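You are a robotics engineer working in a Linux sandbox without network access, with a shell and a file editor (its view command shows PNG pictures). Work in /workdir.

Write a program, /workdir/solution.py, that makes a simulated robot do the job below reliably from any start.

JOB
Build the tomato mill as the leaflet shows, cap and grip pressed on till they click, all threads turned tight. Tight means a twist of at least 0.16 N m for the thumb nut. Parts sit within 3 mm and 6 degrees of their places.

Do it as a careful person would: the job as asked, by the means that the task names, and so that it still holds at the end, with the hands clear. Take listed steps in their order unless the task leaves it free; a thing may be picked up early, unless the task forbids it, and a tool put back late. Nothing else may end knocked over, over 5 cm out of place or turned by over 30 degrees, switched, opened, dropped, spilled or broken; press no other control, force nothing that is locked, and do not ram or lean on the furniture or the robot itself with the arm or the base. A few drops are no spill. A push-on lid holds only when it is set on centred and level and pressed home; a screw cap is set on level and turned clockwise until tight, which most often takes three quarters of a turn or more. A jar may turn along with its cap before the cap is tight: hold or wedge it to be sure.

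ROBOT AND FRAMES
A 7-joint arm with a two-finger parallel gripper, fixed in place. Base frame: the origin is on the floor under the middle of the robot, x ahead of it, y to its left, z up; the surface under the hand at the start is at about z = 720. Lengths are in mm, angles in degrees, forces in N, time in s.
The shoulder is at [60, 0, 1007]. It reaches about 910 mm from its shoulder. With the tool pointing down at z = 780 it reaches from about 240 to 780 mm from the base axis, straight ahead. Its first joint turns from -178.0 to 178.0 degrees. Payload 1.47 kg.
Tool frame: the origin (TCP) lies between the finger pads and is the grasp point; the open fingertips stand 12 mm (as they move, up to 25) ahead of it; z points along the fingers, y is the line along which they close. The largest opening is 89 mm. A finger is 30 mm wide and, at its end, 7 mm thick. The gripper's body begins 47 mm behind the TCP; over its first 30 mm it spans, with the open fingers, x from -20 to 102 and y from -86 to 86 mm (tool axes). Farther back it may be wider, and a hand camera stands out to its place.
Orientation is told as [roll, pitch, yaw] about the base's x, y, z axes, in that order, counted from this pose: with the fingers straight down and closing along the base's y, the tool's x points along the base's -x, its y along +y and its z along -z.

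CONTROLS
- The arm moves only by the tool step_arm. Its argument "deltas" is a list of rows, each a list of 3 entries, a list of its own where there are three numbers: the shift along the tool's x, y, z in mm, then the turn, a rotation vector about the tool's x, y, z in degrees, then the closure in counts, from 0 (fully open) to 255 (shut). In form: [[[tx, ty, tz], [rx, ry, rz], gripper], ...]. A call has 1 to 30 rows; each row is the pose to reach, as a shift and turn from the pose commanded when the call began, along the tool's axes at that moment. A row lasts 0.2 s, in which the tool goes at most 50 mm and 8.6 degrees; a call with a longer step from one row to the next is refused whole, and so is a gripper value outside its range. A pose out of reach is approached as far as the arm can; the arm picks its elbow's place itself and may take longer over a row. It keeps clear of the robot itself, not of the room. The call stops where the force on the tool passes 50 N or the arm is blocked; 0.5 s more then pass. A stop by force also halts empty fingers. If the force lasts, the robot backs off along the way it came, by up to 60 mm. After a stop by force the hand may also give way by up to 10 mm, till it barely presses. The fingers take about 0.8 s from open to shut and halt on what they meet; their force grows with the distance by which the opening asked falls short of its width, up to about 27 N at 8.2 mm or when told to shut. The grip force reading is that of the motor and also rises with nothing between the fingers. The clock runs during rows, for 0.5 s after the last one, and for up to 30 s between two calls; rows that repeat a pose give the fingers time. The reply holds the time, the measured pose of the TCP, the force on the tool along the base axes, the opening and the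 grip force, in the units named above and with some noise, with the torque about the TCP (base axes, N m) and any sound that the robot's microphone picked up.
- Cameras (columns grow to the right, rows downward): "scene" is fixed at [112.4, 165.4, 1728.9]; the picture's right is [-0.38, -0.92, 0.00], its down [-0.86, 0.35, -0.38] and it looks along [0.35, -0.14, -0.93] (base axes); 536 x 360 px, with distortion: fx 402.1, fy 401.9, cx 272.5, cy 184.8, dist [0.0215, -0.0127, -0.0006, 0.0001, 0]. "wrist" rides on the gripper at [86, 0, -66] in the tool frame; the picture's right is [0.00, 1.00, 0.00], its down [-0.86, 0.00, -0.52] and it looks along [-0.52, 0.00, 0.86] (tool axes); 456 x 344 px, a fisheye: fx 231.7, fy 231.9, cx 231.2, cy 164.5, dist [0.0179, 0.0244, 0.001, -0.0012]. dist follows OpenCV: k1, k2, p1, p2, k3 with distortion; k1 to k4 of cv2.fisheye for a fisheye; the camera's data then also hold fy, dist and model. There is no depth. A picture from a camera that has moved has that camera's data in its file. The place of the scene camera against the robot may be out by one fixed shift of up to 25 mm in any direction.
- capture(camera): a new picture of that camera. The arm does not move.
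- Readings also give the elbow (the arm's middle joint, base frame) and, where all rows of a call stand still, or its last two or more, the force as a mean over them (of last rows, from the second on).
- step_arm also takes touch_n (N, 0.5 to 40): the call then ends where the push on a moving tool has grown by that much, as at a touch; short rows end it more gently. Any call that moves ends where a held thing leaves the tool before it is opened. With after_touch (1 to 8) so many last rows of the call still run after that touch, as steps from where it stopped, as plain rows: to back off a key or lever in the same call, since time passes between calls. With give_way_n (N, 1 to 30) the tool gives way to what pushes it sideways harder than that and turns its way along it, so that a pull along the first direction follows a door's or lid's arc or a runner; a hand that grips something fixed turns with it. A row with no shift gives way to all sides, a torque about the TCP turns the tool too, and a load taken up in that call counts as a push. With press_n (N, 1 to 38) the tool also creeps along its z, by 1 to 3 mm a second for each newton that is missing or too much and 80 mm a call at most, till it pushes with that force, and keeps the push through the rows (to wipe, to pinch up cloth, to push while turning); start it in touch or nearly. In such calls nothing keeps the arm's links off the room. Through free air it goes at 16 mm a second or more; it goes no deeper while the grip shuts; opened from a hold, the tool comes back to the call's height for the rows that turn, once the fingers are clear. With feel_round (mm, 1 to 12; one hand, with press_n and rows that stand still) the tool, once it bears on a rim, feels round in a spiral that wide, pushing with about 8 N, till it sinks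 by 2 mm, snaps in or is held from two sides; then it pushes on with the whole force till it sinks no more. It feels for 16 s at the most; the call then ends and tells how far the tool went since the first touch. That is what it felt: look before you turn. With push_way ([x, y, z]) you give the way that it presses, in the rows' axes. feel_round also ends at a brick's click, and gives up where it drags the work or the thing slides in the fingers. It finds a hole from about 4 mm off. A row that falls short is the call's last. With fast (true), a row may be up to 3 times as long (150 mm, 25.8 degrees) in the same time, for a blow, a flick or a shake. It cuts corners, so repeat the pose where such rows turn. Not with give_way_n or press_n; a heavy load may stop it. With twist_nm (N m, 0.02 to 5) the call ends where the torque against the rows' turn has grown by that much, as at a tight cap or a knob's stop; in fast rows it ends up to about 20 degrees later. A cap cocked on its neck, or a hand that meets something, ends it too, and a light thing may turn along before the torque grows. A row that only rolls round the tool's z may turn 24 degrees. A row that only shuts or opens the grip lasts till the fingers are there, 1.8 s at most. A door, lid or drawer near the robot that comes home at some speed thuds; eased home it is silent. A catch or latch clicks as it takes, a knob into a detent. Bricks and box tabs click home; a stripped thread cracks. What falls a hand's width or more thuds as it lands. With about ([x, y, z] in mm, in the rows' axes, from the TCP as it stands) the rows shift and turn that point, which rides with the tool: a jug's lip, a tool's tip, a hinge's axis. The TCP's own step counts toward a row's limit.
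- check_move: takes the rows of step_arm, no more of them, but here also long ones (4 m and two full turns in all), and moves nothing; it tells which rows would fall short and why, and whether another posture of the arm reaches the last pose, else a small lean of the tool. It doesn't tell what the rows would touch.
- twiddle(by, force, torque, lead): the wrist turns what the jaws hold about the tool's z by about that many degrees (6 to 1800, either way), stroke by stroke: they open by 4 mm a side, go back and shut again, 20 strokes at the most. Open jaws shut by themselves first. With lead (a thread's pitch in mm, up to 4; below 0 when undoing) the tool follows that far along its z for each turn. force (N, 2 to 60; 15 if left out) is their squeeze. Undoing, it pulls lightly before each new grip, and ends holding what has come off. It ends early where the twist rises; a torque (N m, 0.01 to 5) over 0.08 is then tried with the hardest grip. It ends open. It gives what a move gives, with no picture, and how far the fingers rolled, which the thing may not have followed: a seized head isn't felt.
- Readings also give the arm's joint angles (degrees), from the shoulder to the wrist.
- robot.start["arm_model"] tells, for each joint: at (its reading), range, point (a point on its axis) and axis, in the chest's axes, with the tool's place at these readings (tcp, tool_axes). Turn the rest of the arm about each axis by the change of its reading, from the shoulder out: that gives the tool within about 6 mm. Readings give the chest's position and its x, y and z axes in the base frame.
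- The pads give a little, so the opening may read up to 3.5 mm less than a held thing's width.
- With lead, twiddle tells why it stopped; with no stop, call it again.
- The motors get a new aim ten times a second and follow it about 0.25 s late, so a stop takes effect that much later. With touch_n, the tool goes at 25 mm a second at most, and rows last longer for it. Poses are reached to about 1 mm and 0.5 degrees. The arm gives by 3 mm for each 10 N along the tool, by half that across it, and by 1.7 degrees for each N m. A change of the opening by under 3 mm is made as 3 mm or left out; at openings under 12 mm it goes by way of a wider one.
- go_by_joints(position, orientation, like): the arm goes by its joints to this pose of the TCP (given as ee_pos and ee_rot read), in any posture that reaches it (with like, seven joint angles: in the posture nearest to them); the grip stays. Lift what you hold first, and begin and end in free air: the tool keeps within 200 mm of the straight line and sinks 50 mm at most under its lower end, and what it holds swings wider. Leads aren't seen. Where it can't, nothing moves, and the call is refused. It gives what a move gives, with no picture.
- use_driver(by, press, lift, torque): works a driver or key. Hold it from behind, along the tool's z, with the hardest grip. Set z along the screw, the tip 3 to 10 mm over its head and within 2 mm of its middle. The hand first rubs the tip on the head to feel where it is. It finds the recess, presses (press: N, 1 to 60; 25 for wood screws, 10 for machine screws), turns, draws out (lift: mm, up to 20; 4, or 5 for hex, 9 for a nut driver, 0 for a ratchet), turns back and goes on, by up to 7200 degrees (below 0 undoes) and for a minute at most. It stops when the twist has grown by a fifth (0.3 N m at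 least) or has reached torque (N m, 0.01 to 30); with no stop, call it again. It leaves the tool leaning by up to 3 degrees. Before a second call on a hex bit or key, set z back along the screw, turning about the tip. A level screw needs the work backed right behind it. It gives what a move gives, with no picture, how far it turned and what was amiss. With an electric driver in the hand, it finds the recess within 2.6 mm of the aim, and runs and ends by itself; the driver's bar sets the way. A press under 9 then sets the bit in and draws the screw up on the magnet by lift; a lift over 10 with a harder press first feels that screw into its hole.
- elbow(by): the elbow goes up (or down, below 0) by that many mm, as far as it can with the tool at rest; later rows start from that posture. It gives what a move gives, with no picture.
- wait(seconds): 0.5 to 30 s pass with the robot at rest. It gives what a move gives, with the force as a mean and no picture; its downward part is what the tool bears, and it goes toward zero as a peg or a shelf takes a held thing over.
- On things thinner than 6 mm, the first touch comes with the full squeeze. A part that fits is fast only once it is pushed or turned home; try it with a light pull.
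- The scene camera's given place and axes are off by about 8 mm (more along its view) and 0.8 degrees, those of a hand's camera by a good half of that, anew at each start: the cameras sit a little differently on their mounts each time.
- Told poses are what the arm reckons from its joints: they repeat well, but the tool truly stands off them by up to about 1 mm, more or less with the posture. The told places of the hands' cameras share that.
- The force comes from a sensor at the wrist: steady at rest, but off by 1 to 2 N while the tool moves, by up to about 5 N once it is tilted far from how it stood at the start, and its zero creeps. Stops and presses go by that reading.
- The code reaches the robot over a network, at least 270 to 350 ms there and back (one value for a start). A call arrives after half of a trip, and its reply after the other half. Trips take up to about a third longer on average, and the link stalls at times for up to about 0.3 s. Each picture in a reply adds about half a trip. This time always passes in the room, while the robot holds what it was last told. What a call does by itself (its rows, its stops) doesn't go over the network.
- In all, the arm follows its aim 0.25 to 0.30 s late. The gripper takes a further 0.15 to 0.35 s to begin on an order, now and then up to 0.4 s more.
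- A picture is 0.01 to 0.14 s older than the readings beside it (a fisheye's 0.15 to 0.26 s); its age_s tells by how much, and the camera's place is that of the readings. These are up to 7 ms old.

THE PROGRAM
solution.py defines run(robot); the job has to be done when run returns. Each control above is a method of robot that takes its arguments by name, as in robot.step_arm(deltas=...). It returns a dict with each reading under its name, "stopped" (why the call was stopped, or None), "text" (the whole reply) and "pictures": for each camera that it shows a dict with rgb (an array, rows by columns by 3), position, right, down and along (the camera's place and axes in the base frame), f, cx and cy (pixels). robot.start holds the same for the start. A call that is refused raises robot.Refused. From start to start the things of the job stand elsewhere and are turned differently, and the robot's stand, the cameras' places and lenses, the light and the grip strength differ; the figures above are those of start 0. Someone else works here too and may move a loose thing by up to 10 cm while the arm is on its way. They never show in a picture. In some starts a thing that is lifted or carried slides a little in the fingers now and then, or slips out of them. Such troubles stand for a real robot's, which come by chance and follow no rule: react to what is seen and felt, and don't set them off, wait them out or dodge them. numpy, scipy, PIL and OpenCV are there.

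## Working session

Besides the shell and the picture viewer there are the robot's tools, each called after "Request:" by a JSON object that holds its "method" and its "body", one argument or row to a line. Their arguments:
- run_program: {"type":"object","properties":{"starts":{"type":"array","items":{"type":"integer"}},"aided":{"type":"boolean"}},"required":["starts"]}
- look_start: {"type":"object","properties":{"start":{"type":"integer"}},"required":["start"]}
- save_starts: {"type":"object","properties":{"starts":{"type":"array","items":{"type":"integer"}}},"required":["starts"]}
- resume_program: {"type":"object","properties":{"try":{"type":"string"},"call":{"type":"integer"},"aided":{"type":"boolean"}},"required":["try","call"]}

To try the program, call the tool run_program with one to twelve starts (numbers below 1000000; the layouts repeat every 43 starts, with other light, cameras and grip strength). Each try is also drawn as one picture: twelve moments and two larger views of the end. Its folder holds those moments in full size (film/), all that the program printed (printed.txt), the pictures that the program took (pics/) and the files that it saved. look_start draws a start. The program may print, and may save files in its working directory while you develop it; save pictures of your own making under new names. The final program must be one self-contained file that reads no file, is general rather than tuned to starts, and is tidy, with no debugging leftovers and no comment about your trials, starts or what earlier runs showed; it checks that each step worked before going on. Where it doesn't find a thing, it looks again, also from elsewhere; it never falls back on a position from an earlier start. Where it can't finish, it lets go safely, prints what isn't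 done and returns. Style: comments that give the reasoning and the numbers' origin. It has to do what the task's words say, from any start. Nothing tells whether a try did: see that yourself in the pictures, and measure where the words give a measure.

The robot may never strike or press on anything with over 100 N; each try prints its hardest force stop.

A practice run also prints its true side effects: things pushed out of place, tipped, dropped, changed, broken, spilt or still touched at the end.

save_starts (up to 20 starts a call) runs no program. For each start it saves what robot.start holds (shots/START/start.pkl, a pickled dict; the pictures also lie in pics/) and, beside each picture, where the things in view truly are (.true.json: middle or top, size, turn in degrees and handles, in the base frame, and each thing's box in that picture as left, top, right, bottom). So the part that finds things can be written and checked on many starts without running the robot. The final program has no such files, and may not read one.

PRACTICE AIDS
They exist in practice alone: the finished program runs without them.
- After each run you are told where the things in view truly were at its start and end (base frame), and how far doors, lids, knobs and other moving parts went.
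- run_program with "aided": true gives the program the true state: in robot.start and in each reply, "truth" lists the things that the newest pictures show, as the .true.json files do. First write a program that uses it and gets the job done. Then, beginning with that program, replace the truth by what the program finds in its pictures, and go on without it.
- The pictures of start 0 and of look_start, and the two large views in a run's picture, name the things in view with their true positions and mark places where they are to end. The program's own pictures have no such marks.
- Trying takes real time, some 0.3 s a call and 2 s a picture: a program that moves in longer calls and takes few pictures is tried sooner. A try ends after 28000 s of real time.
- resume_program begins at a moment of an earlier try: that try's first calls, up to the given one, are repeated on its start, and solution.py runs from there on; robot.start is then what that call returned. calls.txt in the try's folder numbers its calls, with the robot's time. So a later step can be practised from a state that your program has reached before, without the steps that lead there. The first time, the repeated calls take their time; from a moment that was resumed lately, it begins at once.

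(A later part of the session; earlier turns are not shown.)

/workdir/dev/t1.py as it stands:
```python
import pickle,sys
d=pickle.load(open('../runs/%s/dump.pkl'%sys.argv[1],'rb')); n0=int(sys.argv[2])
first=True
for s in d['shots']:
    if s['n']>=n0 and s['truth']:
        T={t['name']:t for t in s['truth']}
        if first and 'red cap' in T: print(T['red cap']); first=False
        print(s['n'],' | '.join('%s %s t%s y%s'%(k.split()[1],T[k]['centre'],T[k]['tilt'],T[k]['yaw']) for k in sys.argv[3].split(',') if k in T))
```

```bash
cd /workdir/dev; cut -c1-170 ../runs/016_start0/log.txt; python t1.py 016_start0 0 'red cap,mill crank,wooden grip,mill paddle'
```

```text
  #440 1318s wait {'seconds': 0.5} p [475.3 64.0 985.3] F [-0.6 -0.2 0.0] T [0.00 -0.06 0.00] w 22.1  
  #441 1319s step1  p [475.2 60.8 964.2] F [-0.8 -0.4 0.5] T [0.04 -0.08 -0.02] w 22.1  
  #442 1324s step21 {'touch_n': 6, 'give_way_n': 1.5} p [476.2 61.0 935.5] F [-0.8 -0.5 1.1] T [0.08 -0.06 -0.01] w 22.1 STOP stopped in row 21: touch 
   sunk to 1.5
lower grip True left [0.8 0.6 1.5] (0.0s)
  #443 1326s step1  p [476.3 60.8 935.4] F [-0.9 -0.6 0.4] T [0.07 -0.10 -0.02] w 30.7  
  #444 1328s step5  p [476.4 61.1 955.4] F [-0.4 -0.3 -0.2] T [0.03 -0.02 -0.01] w 30.7  
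  #445 1329s step1  p [475.9 62.1 985.4] F [-0.5 -0.7 0.5] T [0.08 -0.04 -0.02] w 30.7  
  #446 picture 0
  #447 1331s step1  p [476.1 62.0 985.3] F [-0.8 -0.9 0.3] T [0.12 -0.08 -0.01] w 0.0  
  #448 1332s step2  p [475.7 60.2 972.9] F [-0.1 -0.1 0.3] T [0.00 0.02 -0.01] w 0.0  
  #449 1335s step11 {'touch_n': 2} p [475.8 60.9 966.2] F [-0.6 -0.6 1.7] T [0.10 -0.04 -0.01] w 0.0 STOP stopped in row 10: touch 
  #450 1338s step8 {'press_n': 3} p [475.6 60.6 965.8] F [-0.4 -0.5 2.9] T [0.16 -0.03 -0.01] w 0.0  
  #451 1340s step8 {'press_n': 4} p [475.6 60.4 965.5] F [-0.5 0.2 3.5] T [0.10 -0.03 -0.01] w 0.0  
  #452 1343s step8 {'press_n': 5} p [475.6 60.6 965.2] F [-0.7 0.8 4.7] T [0.06 -0.06 -0.01] w 0.0  
  #453 1345s step8 {'press_n': 6} p [476.1 61.5 964.7] F [-0.7 1.4 6.3] T [0.03 -0.03 -0.03] w 0.0  
  #454 1348s step8 {'press_n': 7} p [476.1 60.9 964.6] F [-1.0 1.2 6.5] T [0.09 -0.07 -0.02] w 0.0  
  #455 1350s step8 {'press_n': 8} p [476.1 61.5 962.6] F [-1.1 1.2 6.1] T [0.10 -0.06 -0.01] w 0.0  heard: pop
  #456 1352s step8 {'press_n': 10} p [477.1 62.3 961.1] F [-1.2 2.2 9.3] T [0.14 0.01 0.01] w 0.0  
  #457 1355s step8 {'press_n': 12} p [477.2 62.4 960.5] F [-0.1 3.9 11.6] T [0.02 -0.05 -0.03] w 0.0  
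  #458 1358s step8 {'press_n': 14} p [478.2 62.8 959.9] F [0.3 4.1 13.8] T [0.12 -0.04 -0.04] w 0.0  
  #459 1360s step8 {'press_n': 16} p [478.2 63.7 958.7] F [0.0 4.4 15.3] T [0.16 -0.06 -0.07] w 0.0  heard: snap
  #460 1363s step10 {'press_n': 1.5} p [475.9 60.4 963.2] F [-0.7 0.3 1.9] T [0.02 -0.12 0.00] w 0.0  
  #461 1366s step11  p [475.5 60.4 1013.7] F [-0.4 -0.5 0.4] T [0.06 -0.03 -0.02] w 0.0  
  #462 1368s step1  p [475.4 60.4 1013.3] F [-0.4 -0.7 0.3] T [0.10 -0.02 -0.01] w 88.3  
  #463 picture 1
{'name': 'red cap', 'centre': [477.0, 0.0, 918.0], 'size': [19.0, 19.0, 16.0], 'yaw': -144.0, 'tilt': 0, 'foot_top_z': [910.0, 926.0]}
446 cap [477.0, 0.0, 918.0] t0 y-144.0 | crank [476.0, 29.0, 911.0] t3 y91.0 | grip [476.0, 59.0, 923.0] t3 y-107.0 | paddle [477.0, 0.0, 856.0] t0 y92.0
463 cap [476.0, -1.0, 919.0] t0 y-138.0 | crank [477.0, 29.0, 911.0] t5 y89.0 | grip [477.0, 59.0, 921.0] t5 y-102.0 | paddle [477.0, -1.0, 856.0] t0 y89.0
```

```bash
cd /workdir; ls dev dev/src runs; wc -l dev/src/*
```

```text
dev:
base0.py
c1.py
c2.py
c3.py
cache_0.pkl
cache_10.pkl
cache_14.pkl
cache_15.pkl
cache_19.pkl
cache_2.pkl
cache_22.pkl
cache_26.pkl
cache_27.pkl
cache_33.pkl
cache_36.pkl
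cache_38.pkl
cache_39.pkl
cache_4.pkl
cache_5.pkl
common.py
d1.py
d2.py
d3.py
d4.py
d5.py
d6.py
dbg.py
e1.py
e2.py
ed.py
ex1.txt
hooks.py
keep.pkl
l1.py
l2.py
l3.py
m1.pkl
m1.py
m2.py
m3.py
meas.py
mk.py
o1.txt
o2.txt
p1.py
q1.py
q2.py
shapes0.py
src
src_v1
t1.py
viz.py
x.py
x0.py
xx.py

dev/src:
10_geom.py
20_solids.py
30_parts.py
40_hand.py
50_view.py
60_grasp.py
70_work.py
75_hands.py
80_build.py

runs:
004_start4
005_start0
006_start0
007_start7
008_start42
009_start26
009_start36
009_start39
010_start0
010_start10
010_start14
010_start15
010_start19
010_start2
010_start22
010_start27
010_start33
010_start38
010_start4
010_start5
011_start0
011_start2
012_start2
013_start2
014_start0
014_start1
014_start2
014_start3
015_start0
015_start1
015_start2
015_start4
016_start0
  109 dev/src/10_geom.py
  149 dev/src/20_solids.py
   73 dev/src/30_parts.py
  148 dev/src/40_hand.py
  355 dev/src/50_view.py
  186 dev/src/60_grasp.py
  210 dev/src/70_work.py
  142 dev/src/75_hands.py
  237 dev/src/80_build.py
 1609 total
```

```bash
cd /workdir/dev; cat src/80_build.py
```

```text
# ---------------------------------------------------------------- the leaflet's steps

class Step(NamedTuple):
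    kind: str
    on: str             # the part that guides it
    height: float       # of its origin over the table
    entry: float        # this far above its place it first meets its guide
    aside: float = 0    # from the guide's axis
    proud: float = 0    # it stays this far above its place till it is turned or pressed home


STEPS = [Step('bowl', 'stand', 12, 5), Step('hopper', 'stand', 67.4, 60), Step('sieve', 'hopper', 70.6, 12),
         Step('paddle', 'sieve', 73.8, 20), Step('weight', 'paddle', 107.8, 91),
         Step('sleeve', 'stand', 133, 44, -POST), Step('sleeve', 'stand', 133, 44, POST),
         Step('bar', 'stand', 153, 45), Step('bush', 'paddle', 153.4, 45),
         Step('nut', 'stand', 163, 14, -POST, 8), Step('nut', 'stand', 163, 14, POST, 8),
         Step('crank', 'paddle', 175, 24), Step('cap', 'paddle', 189.5, 10, 0, 2), Step('grip', 'crank', 183.2, 25, 60, 4)]


class Builder(Handler):
    """Puts the parts in their places."""

    def built(self, kind):
        return next(thing for thing in self.mill if thing.kind == kind)

    def goals(self, step):
        """The poses in which the part may end. The leaflet has the paddle's gap, and so the crank, under the bar."""
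        guide = self.built(step.on).pose
        period = {'paddle': 180, 'hopper': 180, 'bar': 180, 'crank': 360}.get(step.kind, 15)
        if step.kind == 'grip':     # the crank droops on its square, and its pin with it
            place = guide @ Pose((step.aside, 0, 8.2))
        else:
            place = upright([*guide(X * step.aside)[:2], self.stand.pose.p[2] + step.height],
                            (guide if step.kind == 'crank' else self.stand.pose).yaw)
        return [place @ upright((0, 0, 0), a) for a in range(0, 360, period)]

    def goal_near(self, step, pose):
        return min(self.goals(step), key=lambda goal: twist(goal, pose))

    def fit_holds(self, kind):
        """A nut is turned about the tool's axis. Else a leaning hand is less exact: only the weight needs it, to pass the shaft."""
        lean = {'nut': 0, 'weight': 45}.get(kind, 30)
        return [hold for hold in holds(kind) if abs(hold.lean) <= lean and (lean or norm(hold.tool.p[:2]) < 0.1)]

    def fetch(self, step):
        """Get the part into the hand, held so that it can go on the mill; gives the pose that it is to have there."""
        for _ in range(5):
            thing, views = self.find(step.kind)
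            placed = Thing(thing.kind, self.resting(thing))
            for starts in [alike(thing.kind, placed.pose)] + [roughly(placed)] * (thing.kind not in SMALL):
                plan = self.planner.plan(self.fit_holds(step.kind), step.kind, starts, self.goals(step),
                                         step.entry + HOVER, self.but(thing))
                if plan:
                    self.take(thing, views, plan)
                    return plan.goal
            if not self.rearrange(thing, views):
                near = [t for t in self.loose() if t is not thing and t.distance(thing.middle[None]) < 60]
                near.sort(key=lambda t: t.distance(thing.middle[None]))
                if not any((views := self.locate(other)) and self.rearrange(other, views) for other in near):
                    self.planner.failed.clear()
                    break
        raise Trouble(f'no way to take the {step.kind}')

    def see_mill(self, views):
        """Bring the mill as a whole onto the pictures. It is taken to be where it was, unless they clearly say otherwise."""
        before, fits = [thing.pose for thing in self.mill], []
        for spread, reaches in (((0.15, 0.15, 0.08, 0.001, 0.001, 0.1), (3, 2, 1.5)),
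                                ((5, 5, 0.08, 0.001, 0.001, 3), (12, 9, 6, 4, 3, 2, 1.5))):
            fit([self.mill], views, self.things, spread, reaches)
            fits.append((max(agreement(thing, views[-1:], self.things) for thing in self.mill[:3]), [t.pose for t in self.mill]))
            if fits[0][0] > 2 * SURE:
                break
        score, poses = fits[-1] if fits[-1][0] > fits[0][0] + 0.1 else fits[0]
        for thing, pose in zip(self.mill, poses if score > SURE else before):
            thing.pose = pose
        if score <= SURE:
            raise Trouble('the mill is not where it was')

    def see_guide(self, step, views):
        """Sieve, paddle and crank have some play in the mill."""
        guide = self.built(step.on)
        if step.on in ('sieve', 'paddle', 'crank'):
            spread = (0.3, 0.3, 0.05, 0.1, 2 if step.on == 'crank' else 0.1, 4)
            fit([[guide]], views, self.things, spread, (5, 3, 2, 1.5), guide.pose.R, guide.pose.p)

    def aim(self, step, goal):
        """Look at part and mill from two sides and wait over the place; gives the part's goal as seen from there."""
        high, views = max(step.entry + HOVER, TABLE + 200 - goal.p[2]), []     # the posts end 177 mm over the table
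        aside = [(goal @ self.in_hand.inverse()).turned(turn(Z * a), goal.p).shifted(Z * high) for a in (70, -70, 45, -45, 0)]
        aside = [(ease - k // 2, tool) for k, tool in enumerate(aside) if (ease := self.planner.ease([tool], self.things)) is not None
                 and self.clear(tool, self.kinematics.inverse(tool), 7)]
        for _, tool in sorted(aside, key=lambda pair: -pair[0])[:1]:
            self.go(tool)
            views.append(self.see_in_hand())
            self.see_mill(views)
        for _ in range(3):
            for goals in ([self.goal_near(step, goal)], self.goals(step)):
                goal = self.planner.best(self.in_hand.inverse(), self.span, self.span + 6, goals, step.entry, self.things, TOUCHING)
                if goal:
                    break
            if goal is None or step.kind == 'nut' and (self.in_hand.tilt < 177 or norm(self.in_hand.p[:2]) > 2):
                break
            tool = goal @ self.in_hand.inverse()
            self.go(tool.shifted(goal.axis * (step.entry + HOVER)))
            views = views[:1] + [self.see_in_hand()]
            self.see_mill(views)
            self.see_guide(step, views)
            goal = self.goal_near(step, goal)
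            seen = goal @ self.in_hand.inverse()
            if norm(seen.p - tool.p) < 3 and twist(seen, tool) < 2.5:
                return goal
        raise Trouble(f'the {step.kind} sits badly in the hand')

    def lower(self, step, goal):
        """Let the part down over its guide; True if it gets as far as it can go without force."""
        arm, seat, up = self.arm, goal @ self.in_hand.inverse(), goal.axis
        self.check(arm.line(seat.shifted(up * (step.entry + 5))))
        heights = [np.inf] * 2
        while True:
            arm.sink(seat, up)
            self.check_grip()
            heights.append((arm.pose.p - seat.p) @ up)
            if heights[-1] < step.proud + 3:
                return True
            if heights[-1] > heights[-3] - 4:       # two goes at it have brought nothing
                break
            arm.press(8, 2, up, feel_round=3)
        self.check(arm.line(arm.aim.shifted(up * (step.entry + HOVER - heights[-1])), 2.5, touch_n=12))
        return False

    def insert(self, step, goal):
        """Put the part in the hand on the mill; True if it is tight or has clicked, where it has to."""
        for _ in range(3):
            goal = self.aim(step, goal)
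            if self.lower(step, goal):
                return self.fasten(step, goal)
        raise Trouble(f'the {step.kind} does not go on')

    def fasten(self, step, goal):
        """Turn or press the part in the hand home if it needs that, and let go of it; True if that was felt or heard."""
        home = self.screw() if step.kind == 'nut' else self.snap(goal.axis) if step.proud else True
        if step.kind in ('crank', 'grip') and home:
            self.align(self.built('crank').pose if step.kind == 'grip' else goal)
        self.let_go()
        return home

    def screw(self):
        """Some 6.5 turns of the 1.25 mm thread, up to half as much again as the twist that counts as tight."""
        for _ in range(6):
            if not self.arm.read(self.robot.twiddle(by=1440, force=15, torque=0.24, lead=1.25)):
                break
        return 'torque asked' in str(self.arm.stopped)

    def snap(self, up):
        """Press harder and harder till the click, then ease off: the arm has given by a good 10 mm by then."""
        for force in (12, 18, 24, 30, 36):
            self.arm.press(force, 8, up)
            if clicked := 'snap' in self.arm.text or 'click' in self.arm.text:
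                break
        self.arm.press(1.5, 10, up)
        return clicked

    def align(self, crank):
        """Swing the crank, with the paddle, along the bar."""
        off, paddle = wrap(crank.yaw - self.stand.pose.yaw, 180), self.built('paddle')
        if abs(off) > 2:
            self.arm.line(self.arm.aim.turned(turn(-Z * off), paddle.pose.p), 2.5, touch_n=8)
            for thing in self.mill:
                if thing.kind in ('paddle', 'crank'):
                    thing.pose = thing.pose.turned(turn(-Z * off), paddle.pose.p)

    def inspect(self, step, thing):
        """How high over its place is the part? None if it is not on its guide: then it is loose again, or lost."""
        self.things = self.but(thing)
        thing.pose = self.goal_near(step, thing.pose)
        self.arm.jaws(WIDEST)
        views = self.look_at(thing)
        self.things.append(thing)
        self.see_mill(views)
        self.see_guide(step, views) if step.kind == 'grip' else None
        goal, fits = self.goal_near(step, thing.pose), []
        spread = (2, 2, 2, 0.02, 3 if step.kind == 'crank' else 0.02, 0.02 if step.kind in SMALL else 4)
        for height in np.arange(0, step.proud + 1, 4):
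            thing.pose = goal @ Pose(Z * height)
            fit([[thing]], views, self.things, spread, (6, 4, 3, 2, 1.5), goal.R, goal.p)
            fits.append((agreement(thing, views, self.things), thing.pose))
        score, thing.pose = max(fits, key=lambda pair: pair[0])
        off = goal.local(thing.pose.p)
        if score > SURE and norm(off[:2]) < 2.6 and -2.6 < off[2] < step.proud + 2.6:
            return off[2]
        best, score = settle(thing, views, self.things, 3, resting=False)
        thing.pose = best.pose
        if score < SURE:
            self.things.remove(thing)
        return None

    def regrip(self, step, thing):
        """Take hold again of a part that is on its guide but not home."""
        place = alike(thing.kind, thing.pose)
        plan = self.planner.plan(self.fit_holds(thing.kind), thing.kind, place, place, 0, self.but(thing))
        if not plan:
            raise Trouble(f'no way to take the {thing.kind} again')
        self.grasp(thing, plan.pick, plan)
        return plan.goal

    def do(self, step):
        """One step of the leaflet, tried till the pictures show it done."""
        thing, home, trouble = None, False, None
        self.planner.failed.clear()
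        for _ in range(10):
            try:
                if self.held:
                    thing = None
                    self.put_aside()
                if thing is None:
                    goal = self.fetch(step)
                    thing, home = self.held, not step.proud
                    home = self.insert(step, goal)
                height = self.inspect(step, thing)
                if height is None:
                    thing, trouble = None, f'the {step.kind} does not stay in its place'
                elif home and height < 2.6:
                    return self.mill.append(thing)
                else:
                    trouble = f'the {step.kind} does not go home'
                    home = self.fasten(step, self.regrip(step, thing))
            except (Trouble, self.robot.Refused) as error:
                trouble = error
                self.withdraw()
        raise Trouble(trouble)


def run(robot):
    builder = Builder(robot)
    builder.survey()
    for step in STEPS:
        builder.do(step)
```

```bash
cd /workdir/dev; cat src/10_geom.py src/20_solids.py src/30_parts.py src/40_hand.py
```

```text
import functools
import itertools
from typing import NamedTuple

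import cv2
import numpy as np
from scipy.spatial import KDTree
from scipy.spatial.transform import Rotation

X, Y, Z = np.eye(3)
DOWN = np.diag([-1.0, 1.0, -1.0])   # the tool's axes at roll = pitch = yaw = 0


class Trouble(Exception):
    """A step did not work out; the caller may try it again."""


# ---------------------------------------------------------------- geometry

def norm(v):
    return np.linalg.norm(v, axis=-1)


def unit(v):
    v = np.asarray(v, float)
    return v / np.maximum(norm(v), 1e-12)[..., None]


def turn(vector):
    """Rotation matrix of a rotation vector in degrees."""
    return cv2.Rodrigues(np.radians(np.asarray(vector, float)))[0]


def turn_of(matrix):
    return Rotation.from_matrix(matrix).as_rotvec(degrees=True)


def angle_between(a, b):
    return np.degrees(np.arctan2(norm(np.cross(a, b)), np.dot(a, b)))


def swing(a, b):
    """The smallest rotation that takes direction a to direction b."""
    axis = np.cross(a, b)
    if norm(axis) < 1e-9:
        axis = np.cross(a, X if abs(a[0]) < 0.9 else Y)
    return turn(unit(axis) * angle_between(a, b))


def heading(v):
    return np.degrees(np.arctan2(v[1], v[0]))


def wrap(angle, period=360.0):
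    return (angle + period / 2) % period - period / 2


class Pose:
    """A rigid placement; a @ b chains two, a(points) places points."""

    def __init__(self, p=(0, 0, 0), R=None):
        self.p = np.array(p, float)
        self.R = np.eye(3) if R is None else np.array(R, float)

    def __matmul__(self, other):
        return Pose(self(other.p), self.R @ other.R)

    def __call__(self, points):
        return np.asarray(points, float) @ self.R.T + self.p

    def local(self, points):
        return (np.asarray(points, float) - self.p) @ self.R

    def inverse(self):
        return Pose(-self.p @ self.R, self.R.T)

    def shifted(self, shift):
        return Pose(self.p + shift, self.R)

    def turned(self, R, about=None):
        about = self.p if about is None else about
        return Pose(about + R @ (self.p - about), R @ self.R)

    @property
    def axis(self):
        return self.R[:, 2]

    @property
    def tilt(self):
        return angle_between(self.axis, Z)

    @property
    def yaw(self):
        return heading((swing(self.axis, Z) @ self.R)[:, 0])


def upright(p, yaw=0.0):
    return Pose(p, turn(Z * yaw))


def twist(a, b):
    """The angle by which two poses are turned against each other."""
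    return norm(turn_of(a.R.T @ b.R))


def between(a, b, share):
    return Pose(a.p + (b.p - a.p) * share, a.R @ turn(turn_of(a.R.T @ b.R) * share))


# ---------------------------------------------------------------- solids
# Each solid tells the signed distance of points from it, and its edges as seen
# from an eye: curves, each as (points, tangents), sampled about `step` mm apart.

def line(a, b, step):
    a, b = np.asarray(a, float), np.asarray(b, float)
    n = max(1, round(norm(b - a) / step))
    return a + np.outer((np.arange(n) + 0.5) / n, b - a), np.tile(unit(b - a), (n, 1))


class Box:
    def __init__(self, x, y, z):
        low, high = np.array([x, y, z], float).T
        self.middle, self.half = (low + high) / 2, np.abs(high - low) / 2

    def distance(self, points):
        q = np.abs(points - self.middle) - self.half
        return norm(np.maximum(q, 0)) + np.minimum(q.max(-1), 0)

    def edges(self, eye, step):
        for k, signs in itertools.product(range(3), itertools.product((-1, 1), repeat=2)):
            ends = [self.middle + self.half * np.insert(signs, k, s) for s in (-1, 1)]
            yield line(*ends, step)


class Lathe:
    """The outline [(radius, z), ...], a closed polygon, spun round a line along z."""

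    def __init__(self, outline, x=0.0):
        self.outline = np.array(outline, float)
        self.origin = X * x
        self.middle = self.origin + Z * (self.outline[:, 1].min() + self.outline[:, 1].max()) / 2
        self.half = np.array([self.outline[:, 0].max()] * 2 + [np.ptp(self.outline[:, 1]) / 2])
        self.sides = [(a, b) for a, b in zip(self.outline, np.roll(self.outline, -1, 0)) if a[0] or b[0]]

    def distance(self, points):
        r, z = np.hypot(points[..., 0] - self.origin[0], points[..., 1]), points[..., 2]
        square, inside = np.full(r.shape, np.inf), np.zeros(r.shape, bool)
        for (r0, z0), (r1, z1) in self.sides:
            dr, dz, u, v = r1 - r0, z1 - z0, r - r0, z - z0
            t = np.clip((u * dr + v * dz) / (dr * dr + dz * dz), 0, 1)
            square = np.minimum(square, (u - t * dr) ** 2 + (v - t * dz) ** 2)
            if dz:
                inside ^= ((z0 > z) != (z1 > z)) & (u < v * dr / dz)
        return np.where(inside, -1, 1) * np.sqrt(square)

    def edges(self, eye, step):
        eye = eye - self.origin
        for r, z in self.outline[self.outline[:, 0] > 0]:
            a = np.linspace(0, 2 * np.pi, max(12, 4 * round(1.6 * r / step)), endpoint=False)
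            yield (self.origin + np.c_[r * np.cos(a), r * np.sin(a), z + 0 * a],
                   np.c_[-np.sin(a), np.cos(a), 0 * a])
        for (r0, z0), (r1, z1) in self.sides:
            # A cone's outline lies where its surface is tangent to the line of sight.
            if abs(z1 - z0) > 2.5:
                cosine = (r0 + (r1 - r0) * (eye[2] - z0) / (z1 - z0)) / max(norm(eye[:2]), 1e-6)
                for side in (-1, 1) if abs(cosine) < 1 else ():
                    a = np.arctan2(eye[1], eye[0]) + side * np.arccos(cosine)
                    out = np.array([np.cos(a), np.sin(a), 0])
                    yield line(self.origin + out * r0 + Z * z0, self.origin + out * r1 + Z * z1, step)


def rod(radius, bottom, top, x=0.0):
    return Lathe([(0, bottom), (radius, bottom), (radius, top), (0, top)], x)


class Blade:
    """The paddle's blade: a 2 mm sheet that winds from one azimuth and height to another."""

    def __init__(self, radius, start, end, low, high):
        self.radius, self.start, self.span = radius, np.radians(start), np.radians(end - start)
        self.low, self.rise = low, high - low
        self.middle, self.half = Z * (low + high) / 2, np.array([radius, radius, abs(self.rise) / 2 + 2])

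    def at(self, share, r):
        a = self.start + share * self.span
        return np.stack([r * np.cos(a), r * np.sin(a), self.low + share * self.rise], -1)

    def distance(self, points):
        r = np.hypot(points[..., 0], points[..., 1])
        a = np.arctan2(points[..., 1], points[..., 0])
        share = np.clip(0.5 + wrap(a - self.start - self.span / 2, 2 * np.pi) / self.span, 0, 1)
        return norm(points + Z - self.at(share, np.minimum(r, self.radius))) - 1

    def edges(self, eye, step):
        share = np.linspace(0, 1, round(abs(self.span) * self.radius / step))
        rim = self.at(share, self.radius)
        yield rim, unit(np.gradient(rim, axis=0))
        for end in np.array([0.0, 1.0]):
            yield line(self.at(end, 12), self.at(end, self.radius), step)


class Shape:
    """The union of some solids, less some holes."""

    def __init__(self, solids, holes=()):
        self.solids, self.holes = list(solids), list(holes)
        low = np.min([s.middle - s.half for s in solids], axis=0)
        high = np.max([s.middle + s.half for s in solids], axis=0)
        self.box = Box(*zip(low, high))
        self.middle, self.radius = self.box.middle, norm(self.box.half)

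    def distance(self, points):
        d = np.min([s.distance(points) for s in self.solids], axis=0)
        for hole in self.holes:
            d = np.maximum(d, -hole.distance(points))
        return d

    def edges(self, eye, step):
        curves = [c for s in self.solids + self.holes for c in s.edges(eye, step)]
        points, tangents = (np.vstack(c) for c in zip(*curves))
        on_surface = np.abs(self.distance(points)) < 0.45
        return points[on_surface], tangents[on_surface]

    @functools.cache
    def skin(self, step):
        """Points spread over the surface, about `step` mm apart."""
        axes = [np.arange(m - h - step / 2, m + h + step, step) for m, h in zip(self.middle, self.box.half)]
        grid = np.stack(np.meshgrid(*axes), -1).reshape(-1, 3)
        grid = grid[np.abs(self.distance(grid)) < 0.6 * step]
        slope = np.stack([self.distance(grid + e) - self.distance(grid - e) for e in 0.1 * np.eye(3)], -1)
        grid -= unit(slope) * self.distance(grid)[:, None]
        return np.vstack([grid, self.edges(self.middle, step)[0]])

    def coat(self):
        """Surface points well away from the edges, where a picture shows the thing's own colour."""
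        step = max(2.0, self.radius / 12)
        points = self.skin(step)
        away = KDTree(self.edges(self.middle, step / 2)[0]).query(points)[0]
        return points[away > min(step, np.percentile(away, 75))]

    def blocks(self, starts, ends, margin=0.0):
        """Which of these straight lines pass through the shape (grown by margin)?"""
        starts, ends = np.broadcast_arrays(starts, ends)
        length, way = norm(ends - starts), unit(ends - starts)
        with np.errstate(divide='ignore', invalid='ignore'):
            cuts = [(self.middle + s * (self.box.half + max(margin, 0) + 0.5) - starts) / way for s in (-1, 1)]
        t = np.maximum(np.nanmax(np.minimum(*cuts), axis=1), 0)
        last = np.minimum(np.nanmin(np.maximum(*cuts), axis=1), length)
        hit, live = np.zeros(len(t), bool), np.flatnonzero(t < last)
        while len(live):
            d = self.distance(starts[live] + way[live] * t[live, None]) - margin
            hit[live] = d < 0
            t[live] += np.maximum(d, 0.8)
            live = live[(d >= 0) & (t[live] < last[live])]
        return hit


# ---------------------------------------------------------------- the kit
# Sizes (mm) are those of the parts, measured in close pictures. Each part's
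# origin is under its middle as it stands in the mill, z up.

TABLE = 720.0     # the surface under the hand
BOARD = 730.0     # the top of the two boards on which the parts are laid out
POST = 92.0       # the posts stand this far to either side of the mill's axis


def post(x):
    return Lathe([(0, 10), (9, 10), (9, 117), (4, 117), (4, 174.5), (3, 176.5), (0, 176.5)], x)


def tube(bore, radius, height):
    return Shape([Lathe([(bore, 0), (radius, 0), (radius, height), (bore, height)])])


SHAPES = {
    'stand': Shape([Box((-110, 110), (-70, 70), (0, 10)), post(-POST), post(POST),
                    Lathe([(42.5, 10), (46.5, 10), (46.5, 14.5), (42.5, 14.5)])]),
    'bowl': Shape([Lathe([(0, 0), (39, 0), (52, 25), (57, 50.5), (54, 50.5), (35.5, 4), (0, 4)])]),
    'hopper': Shape([Lathe([(43, 0), (53, 0), (53, 3), (69.7, 55.5), (66, 55.5), (49.5, 3), (43, 3)]),
                     Box((68, 106), (-13, 13), (50, 65.6)), Box((-106, -68), (-13, 13), (50, 65.6))],
                    [rod(4.6, 49.8, 65.8, x) for x in (-POST, POST)]),
    'sieve': Shape([Lathe([(0, 0), (48.5, 0), (48.5, 3), (6, 3), (6, 22.5), (0, 22.5)])]),
    'paddle': Shape([Lathe([(6.5, 0), (11, 0), (11, 34), (5, 34), (5, 101), (0, 101), (0, 21), (6.5, 21)]),
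                     Box((-3.2, 3.2), (-3.2, 3.2), (101, 115)), rod(2.6, 115, 124.6), Blade(44, 0, 330, 30.5, 3.5)]),
    'weight': tube(5.4, 20, 16),
    'sleeve': tube(4.5, 10, 20),
    'bar': Shape([Box((-106, 106), (-15, 15), (0, 10))],
                 [rod(4.6, -0.2, 10.2, -POST), rod(4.6, -0.2, 10.2, POST), rod(8.5, -0.2, 10.2)]),
    'bush': Shape([Lathe([(5.3, 0), (8, 0), (8, 10), (13, 10), (13, 20), (5.3, 20)])]),
    'nut': Shape([Lathe([(4.2, 0), (8.3, 0), (8.3, 4), (14, 4), (14, 15), (4.2, 15)])]),
    'crank': Shape([Box((-10, 10), (-10, 10), (0, 12.4)), Box((10, 68), (-7.8, 7.8), (0.3, 8.2)), rod(4, 8.2, 33.4, 60)],
                   [Box((-3.55, 3.55), (-3.55, 3.55), (-0.2, 12.6))]),
    'cap': Shape([Lathe([(3, 0), (9.4, 0), (9.4, 12.8), (6.5, 16), (0, 16), (0, 10), (3, 10)])]),
    'grip': Shape([Lathe([(4.1, 0), (11, 0), (11, 35), (8, 38), (0, 38), (0, 27), (4.1, 27)])]),
    'peg': Shape([rod(6, 0, 17)]),
    'board': Shape([Box((-135, 135), (-160, 160), (0, 10))]),
    'leaflet': Shape([Box((-210, 210), (0, 297), (-3, 0))]),
}

# How many there are of each part; in this order they are looked for, the easiest first.
COUNT = {'hopper': 1, 'bowl': 1, 'paddle': 1, 'sieve': 1, 'bar': 1, 'weight': 1,
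         'sleeve': 2, 'nut': 2, 'cap': 1, 'bush': 1, 'crank': 1, 'grip': 1}
SMALL = ('weight', 'sleeve', 'bush', 'nut', 'cap', 'grip')    # round, and can lie any way up
REVERSIBLE = ('weight', 'sleeve', 'bar')                      # the same either way up
# After this turn about the vertical a thing at rest looks the same again; the others are round.
PERIOD = {'stand': 180, 'hopper': 180, 'bar': 180, 'board': 180, 'grip': 180, 'paddle': 360, 'crank': 360}
# Ways to lie, where the footprint depends on it; the leaflet leans at 63 degrees.
RESTS = {'grip': [turn(Y * 90), turn(Y * 0)], 'crank': [turn(X * a) for a in (0, 90)], 'leaflet': [turn(X * 63)]}
# Height over the table of what shows of a thing from above; 20 for the small parts.
SEEN_AT = {'stand': 10, 'board': 10, 'sieve': 12, 'hopper': 50, 'bowl': 50, 'paddle': 28}


class Thing:
    def __init__(self, kind, pose):
        self.kind, self.shape, self.pose = kind, SHAPES[kind], pose

    @property
    def middle(self):
        return self.pose(self.shape.middle)

    def turn_over(self):
        self.pose = self.pose @ Pose().turned(turn(X * 180), self.shape.middle)

    def distance(self, points, within=60.0):
        """Least distance of these points from the thing, or `within` if that is less."""
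        local = self.pose.local(points)
        local = local[(np.abs(local - self.shape.middle) < self.shape.box.half + within).all(1)]
        return self.shape.distance(local).min(initial=within)


# ---------------------------------------------------------------- hand and arm

WIDEST = 88.8   # opening at 0 counts; it falls about evenly to nothing at 255


def tip_reach(width):
    """How far the fingertips stand ahead of the TCP: they swing on links of 55 mm."""
    return np.sqrt(55.0 ** 2 - (width / 2 - 8.9) ** 2) - 30.3


def pads(width):
    tip = tip_reach(width)
    return [Box((-15, 15), (s * width / 2, s * (width / 2 + 7)), (tip - 38, tip)) for s in (-1, 1)]


@functools.cache
def hand_shape(width):
    """Pads, fingers, knuckles, outer links and housing, in the tool frame."""
    tip, half, boxes = tip_reach(width), width / 2, pads(width)
    link = tip - 62 - 0.22 * width
    for s in (-1, 1):
        boxes += [Box((-9, 9), (s * (half + 7), s * (half + 13)), (tip - 45, tip - 10)),
                  Box((-16, 16), (s * (half + 2), s * (half + 22)), (tip - 58, tip - 39)),
                  Box((-16, 16), (s * min(half + 2, 18), s * (half + 22)), (-50, min(tip - 52, -46))),
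                  Box((-8, 8), (s * (half + 20), s * (half + 34)), (link - 15, (tip - 48 + link) / 2)),
                  Box((-8, 8), (s * (half + 30), s * (54 + 0.4 * width)), (link - 22, link + 3))]
    return Shape(boxes + [Box((-23, 23), (-54, 54), (-75, -47)), Box((-30, 30), (-54, 54), (-115, -75)),
                          Box((-40, 40), (-54, 54), (-290, -115))])


@functools.cache
def hand_points(width):
    """Points over the hand and its camera, dense enough that an 8 mm rod cannot hide between them."""
    camera = [Box((70, 110), (-13, 13), (-98, -60)), Box((30, 80), (-6, 6), (-130, -90))]
    points = []
    for box in hand_shape(width).solids + camera:
        step = 5.0 if box.half.max() < 25 else 7.5 if box.half.max() < 60 else 12.0
        grid = np.stack(np.meshgrid(*[np.linspace(-1, 1, int(np.ceil(2 * h / step)) + 1) for h in box.half]), -1)
        grid = grid.reshape(-1, 3)
        points.append(box.middle + box.half * grid[np.abs(grid).max(1) > 0.999])
    return np.vstack(points)


class Kinematics:
    """Forward and inverse kinematics from the arm model that the robot gives."""

    def __init__(self, start):
        model = start['arm_model']
        chest = Pose(start['chest position'], np.array(start['chest axes']).T)
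        self.at, self.range = np.array(model['at']), np.array(model['range'])
        self.points, self.axes = chest(model['point']), unit(np.array(model['axis']) @ chest.R.T)
        self.tool = chest @ Pose(model['tcp'], Rotation.from_matrix(np.array(model['tool_axes']).T).as_matrix())
        self.shoulder = self.points[1]

    def forward(self, q):
        """The tool's pose, and a point on each joint's axis with that axis."""
        R, p, points, axes = np.eye(3), np.zeros(3), [], []
        for point, axis, angle in zip(self.points, self.axes, q - self.at):
            points.append(R @ point + p)
            axes.append(R @ axis)
            R = R @ turn(axis * angle)
            p = points[-1] - R @ point
        return Pose(p, R) @ self.tool, np.array(points), np.array(axes)

    def inverse(self, pose, seed=None):
        """Joint angles with the elbow up and in the arm's plane, well inside the limits; or None."""
        if norm(pose(-247 * Z) - self.shoulder) > 725:    # 247 mm back to the wrist; 649 + 76 mm of arm
            return None
        azimuth = heading(pose(-200 * Z) - self.shoulder)
        if seed is None:
            out = np.degrees(np.arctan2(pose.axis @ turn(Z * azimuth)[:, 0], -pose.axis[2]))
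            yaw = Pose(R=pose.R @ DOWN).yaw
            seed = [azimuth, 15, 0, 110, 0, 55 - out, 180 - (yaw - azimuth) % 360]
        q = np.array(seed, float)
        ease = np.array([1, 1, 0.3, 1, 0.7, 1, 1])      # the third joint is to move least
        for _ in range(40):
            tool, points, axes = self.forward(q)
            error = np.r_[pose.p - tool.p, 200 * cv2.Rodrigues(pose.R @ tool.R.T)[0].ravel()]
            if norm(error) < 0.1:
                q[6] = wrap(q[6]) if abs(q[6]) > 180 else q[6]
                inside = (q > self.range[:, 0] + 8).all() and (q < self.range[:, 1] - 8).all()
                return q if inside and 22 < q[3] < 166 and abs(q[2]) < 45 and abs(q[4]) < 115 else None
            J = np.hstack([np.cross(axes, tool.p - points), 200 * axes]).T * ease
            move = np.degrees(ease * (J.T @ np.linalg.solve(J @ J.T + 25 * np.eye(6), error)))
            q += move * min(1, 25 / np.abs(move).max())
        return None

    def clear(self, q, things, gap=70.0):
        """Are forearm and wrist, which are about 60 mm thick round their middle line, clear of everything?"""
        points = self.forward(q)[1]
        points = np.vstack([np.linspace(points[3], points[4], 8), points[6:]])
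        return points[:, 2].min() - TABLE >= gap and all(t.distance(points, gap) >= gap for t in things)


class Arm:
    """The robot's controls in base-frame poses, with its latest readings."""

    def __init__(self, robot):
        self.robot, self.counts = robot, 0
        self.kinematics = Kinematics(robot.start)
        self.read(robot.start)

    def read(self, reply, aim=None):
        """Take in a reply; True unless the call was stopped."""
        self.stopped, self.text = reply.get('stopped'), reply['text']
        self.pose = Pose(reply['ee_pos'], Rotation.from_euler('xyz', reply['ee_rot'], degrees=True).as_matrix() @ DOWN)
        self.q, self.width = np.array(reply['joint angles']), reply['grip_width']
        # Rows count from the pose last commanded, about which the tool scatters by up to 1 mm.
        # Where that pose is not known, as after a stop, the measured one stands in for it.
        known = aim and not self.stopped and norm(aim.p - self.pose.p) < 1.8 and twist(aim, self.pose) < 1
        self.aim = aim if known else self.pose
        return not self.stopped

    def step(self, poses, **options):
        """One call through these poses."""
        steps = [self.aim.inverse() @ pose for pose in poses]
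        rows = [[step.p.tolist(), turn_of(step.R).tolist(), self.counts] for step in steps]
        yields = 'give_way_n' in options or 'press_n' in options
        return self.read(self.robot.step_arm(deltas=rows, **options), None if yields else poses[-1])

    def line(self, goal, stride=40.0, **options):
        """Straight to the goal, at most `stride` mm a row."""
        rows = int(max(norm(goal.p - self.aim.p) / stride, twist(self.aim, goal) / 7.5)) + 1
        poses = [between(self.aim, goal, share) for share in np.linspace(0, 1, rows + 1)[1:]]
        return all(self.step(poses[k:k + 30], **options) for k in range(0, rows, 30))

    def sink(self, seat, up):
        """Slowly down along this line to 3 mm past the seat, giving way sideways, till something pushes back with 6 N."""
        while (left := (self.aim.p - seat.p) @ up + 3) > 1.5:
            if not self.line(self.aim.shifted(-up * min(left, 47)), 1.6, touch_n=6, give_way_n=1.5) or left < 47:
                break

    def press(self, force, rows, up, **options):
        """Push down along this line with this force."""
        return self.step([self.aim] * rows, press_n=force, push_way=(-up @ self.aim.R).tolist(), **options)

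    def by_joints(self, pose, q):
        angles = Rotation.from_matrix(pose.R @ DOWN).as_euler('xyz', degrees=True)
        return self.read(self.robot.go_by_joints(position=pose.p.tolist(), orientation=angles.tolist(), like=q.tolist()), pose)

    def jaws(self, width):
        self.counts = int(round(255 * np.clip(1 - width / WIDEST, 0, 1)))
        self.step([self.aim])

    def wait(self, seconds):
        self.read(self.robot.wait(seconds=seconds), self.aim)
```

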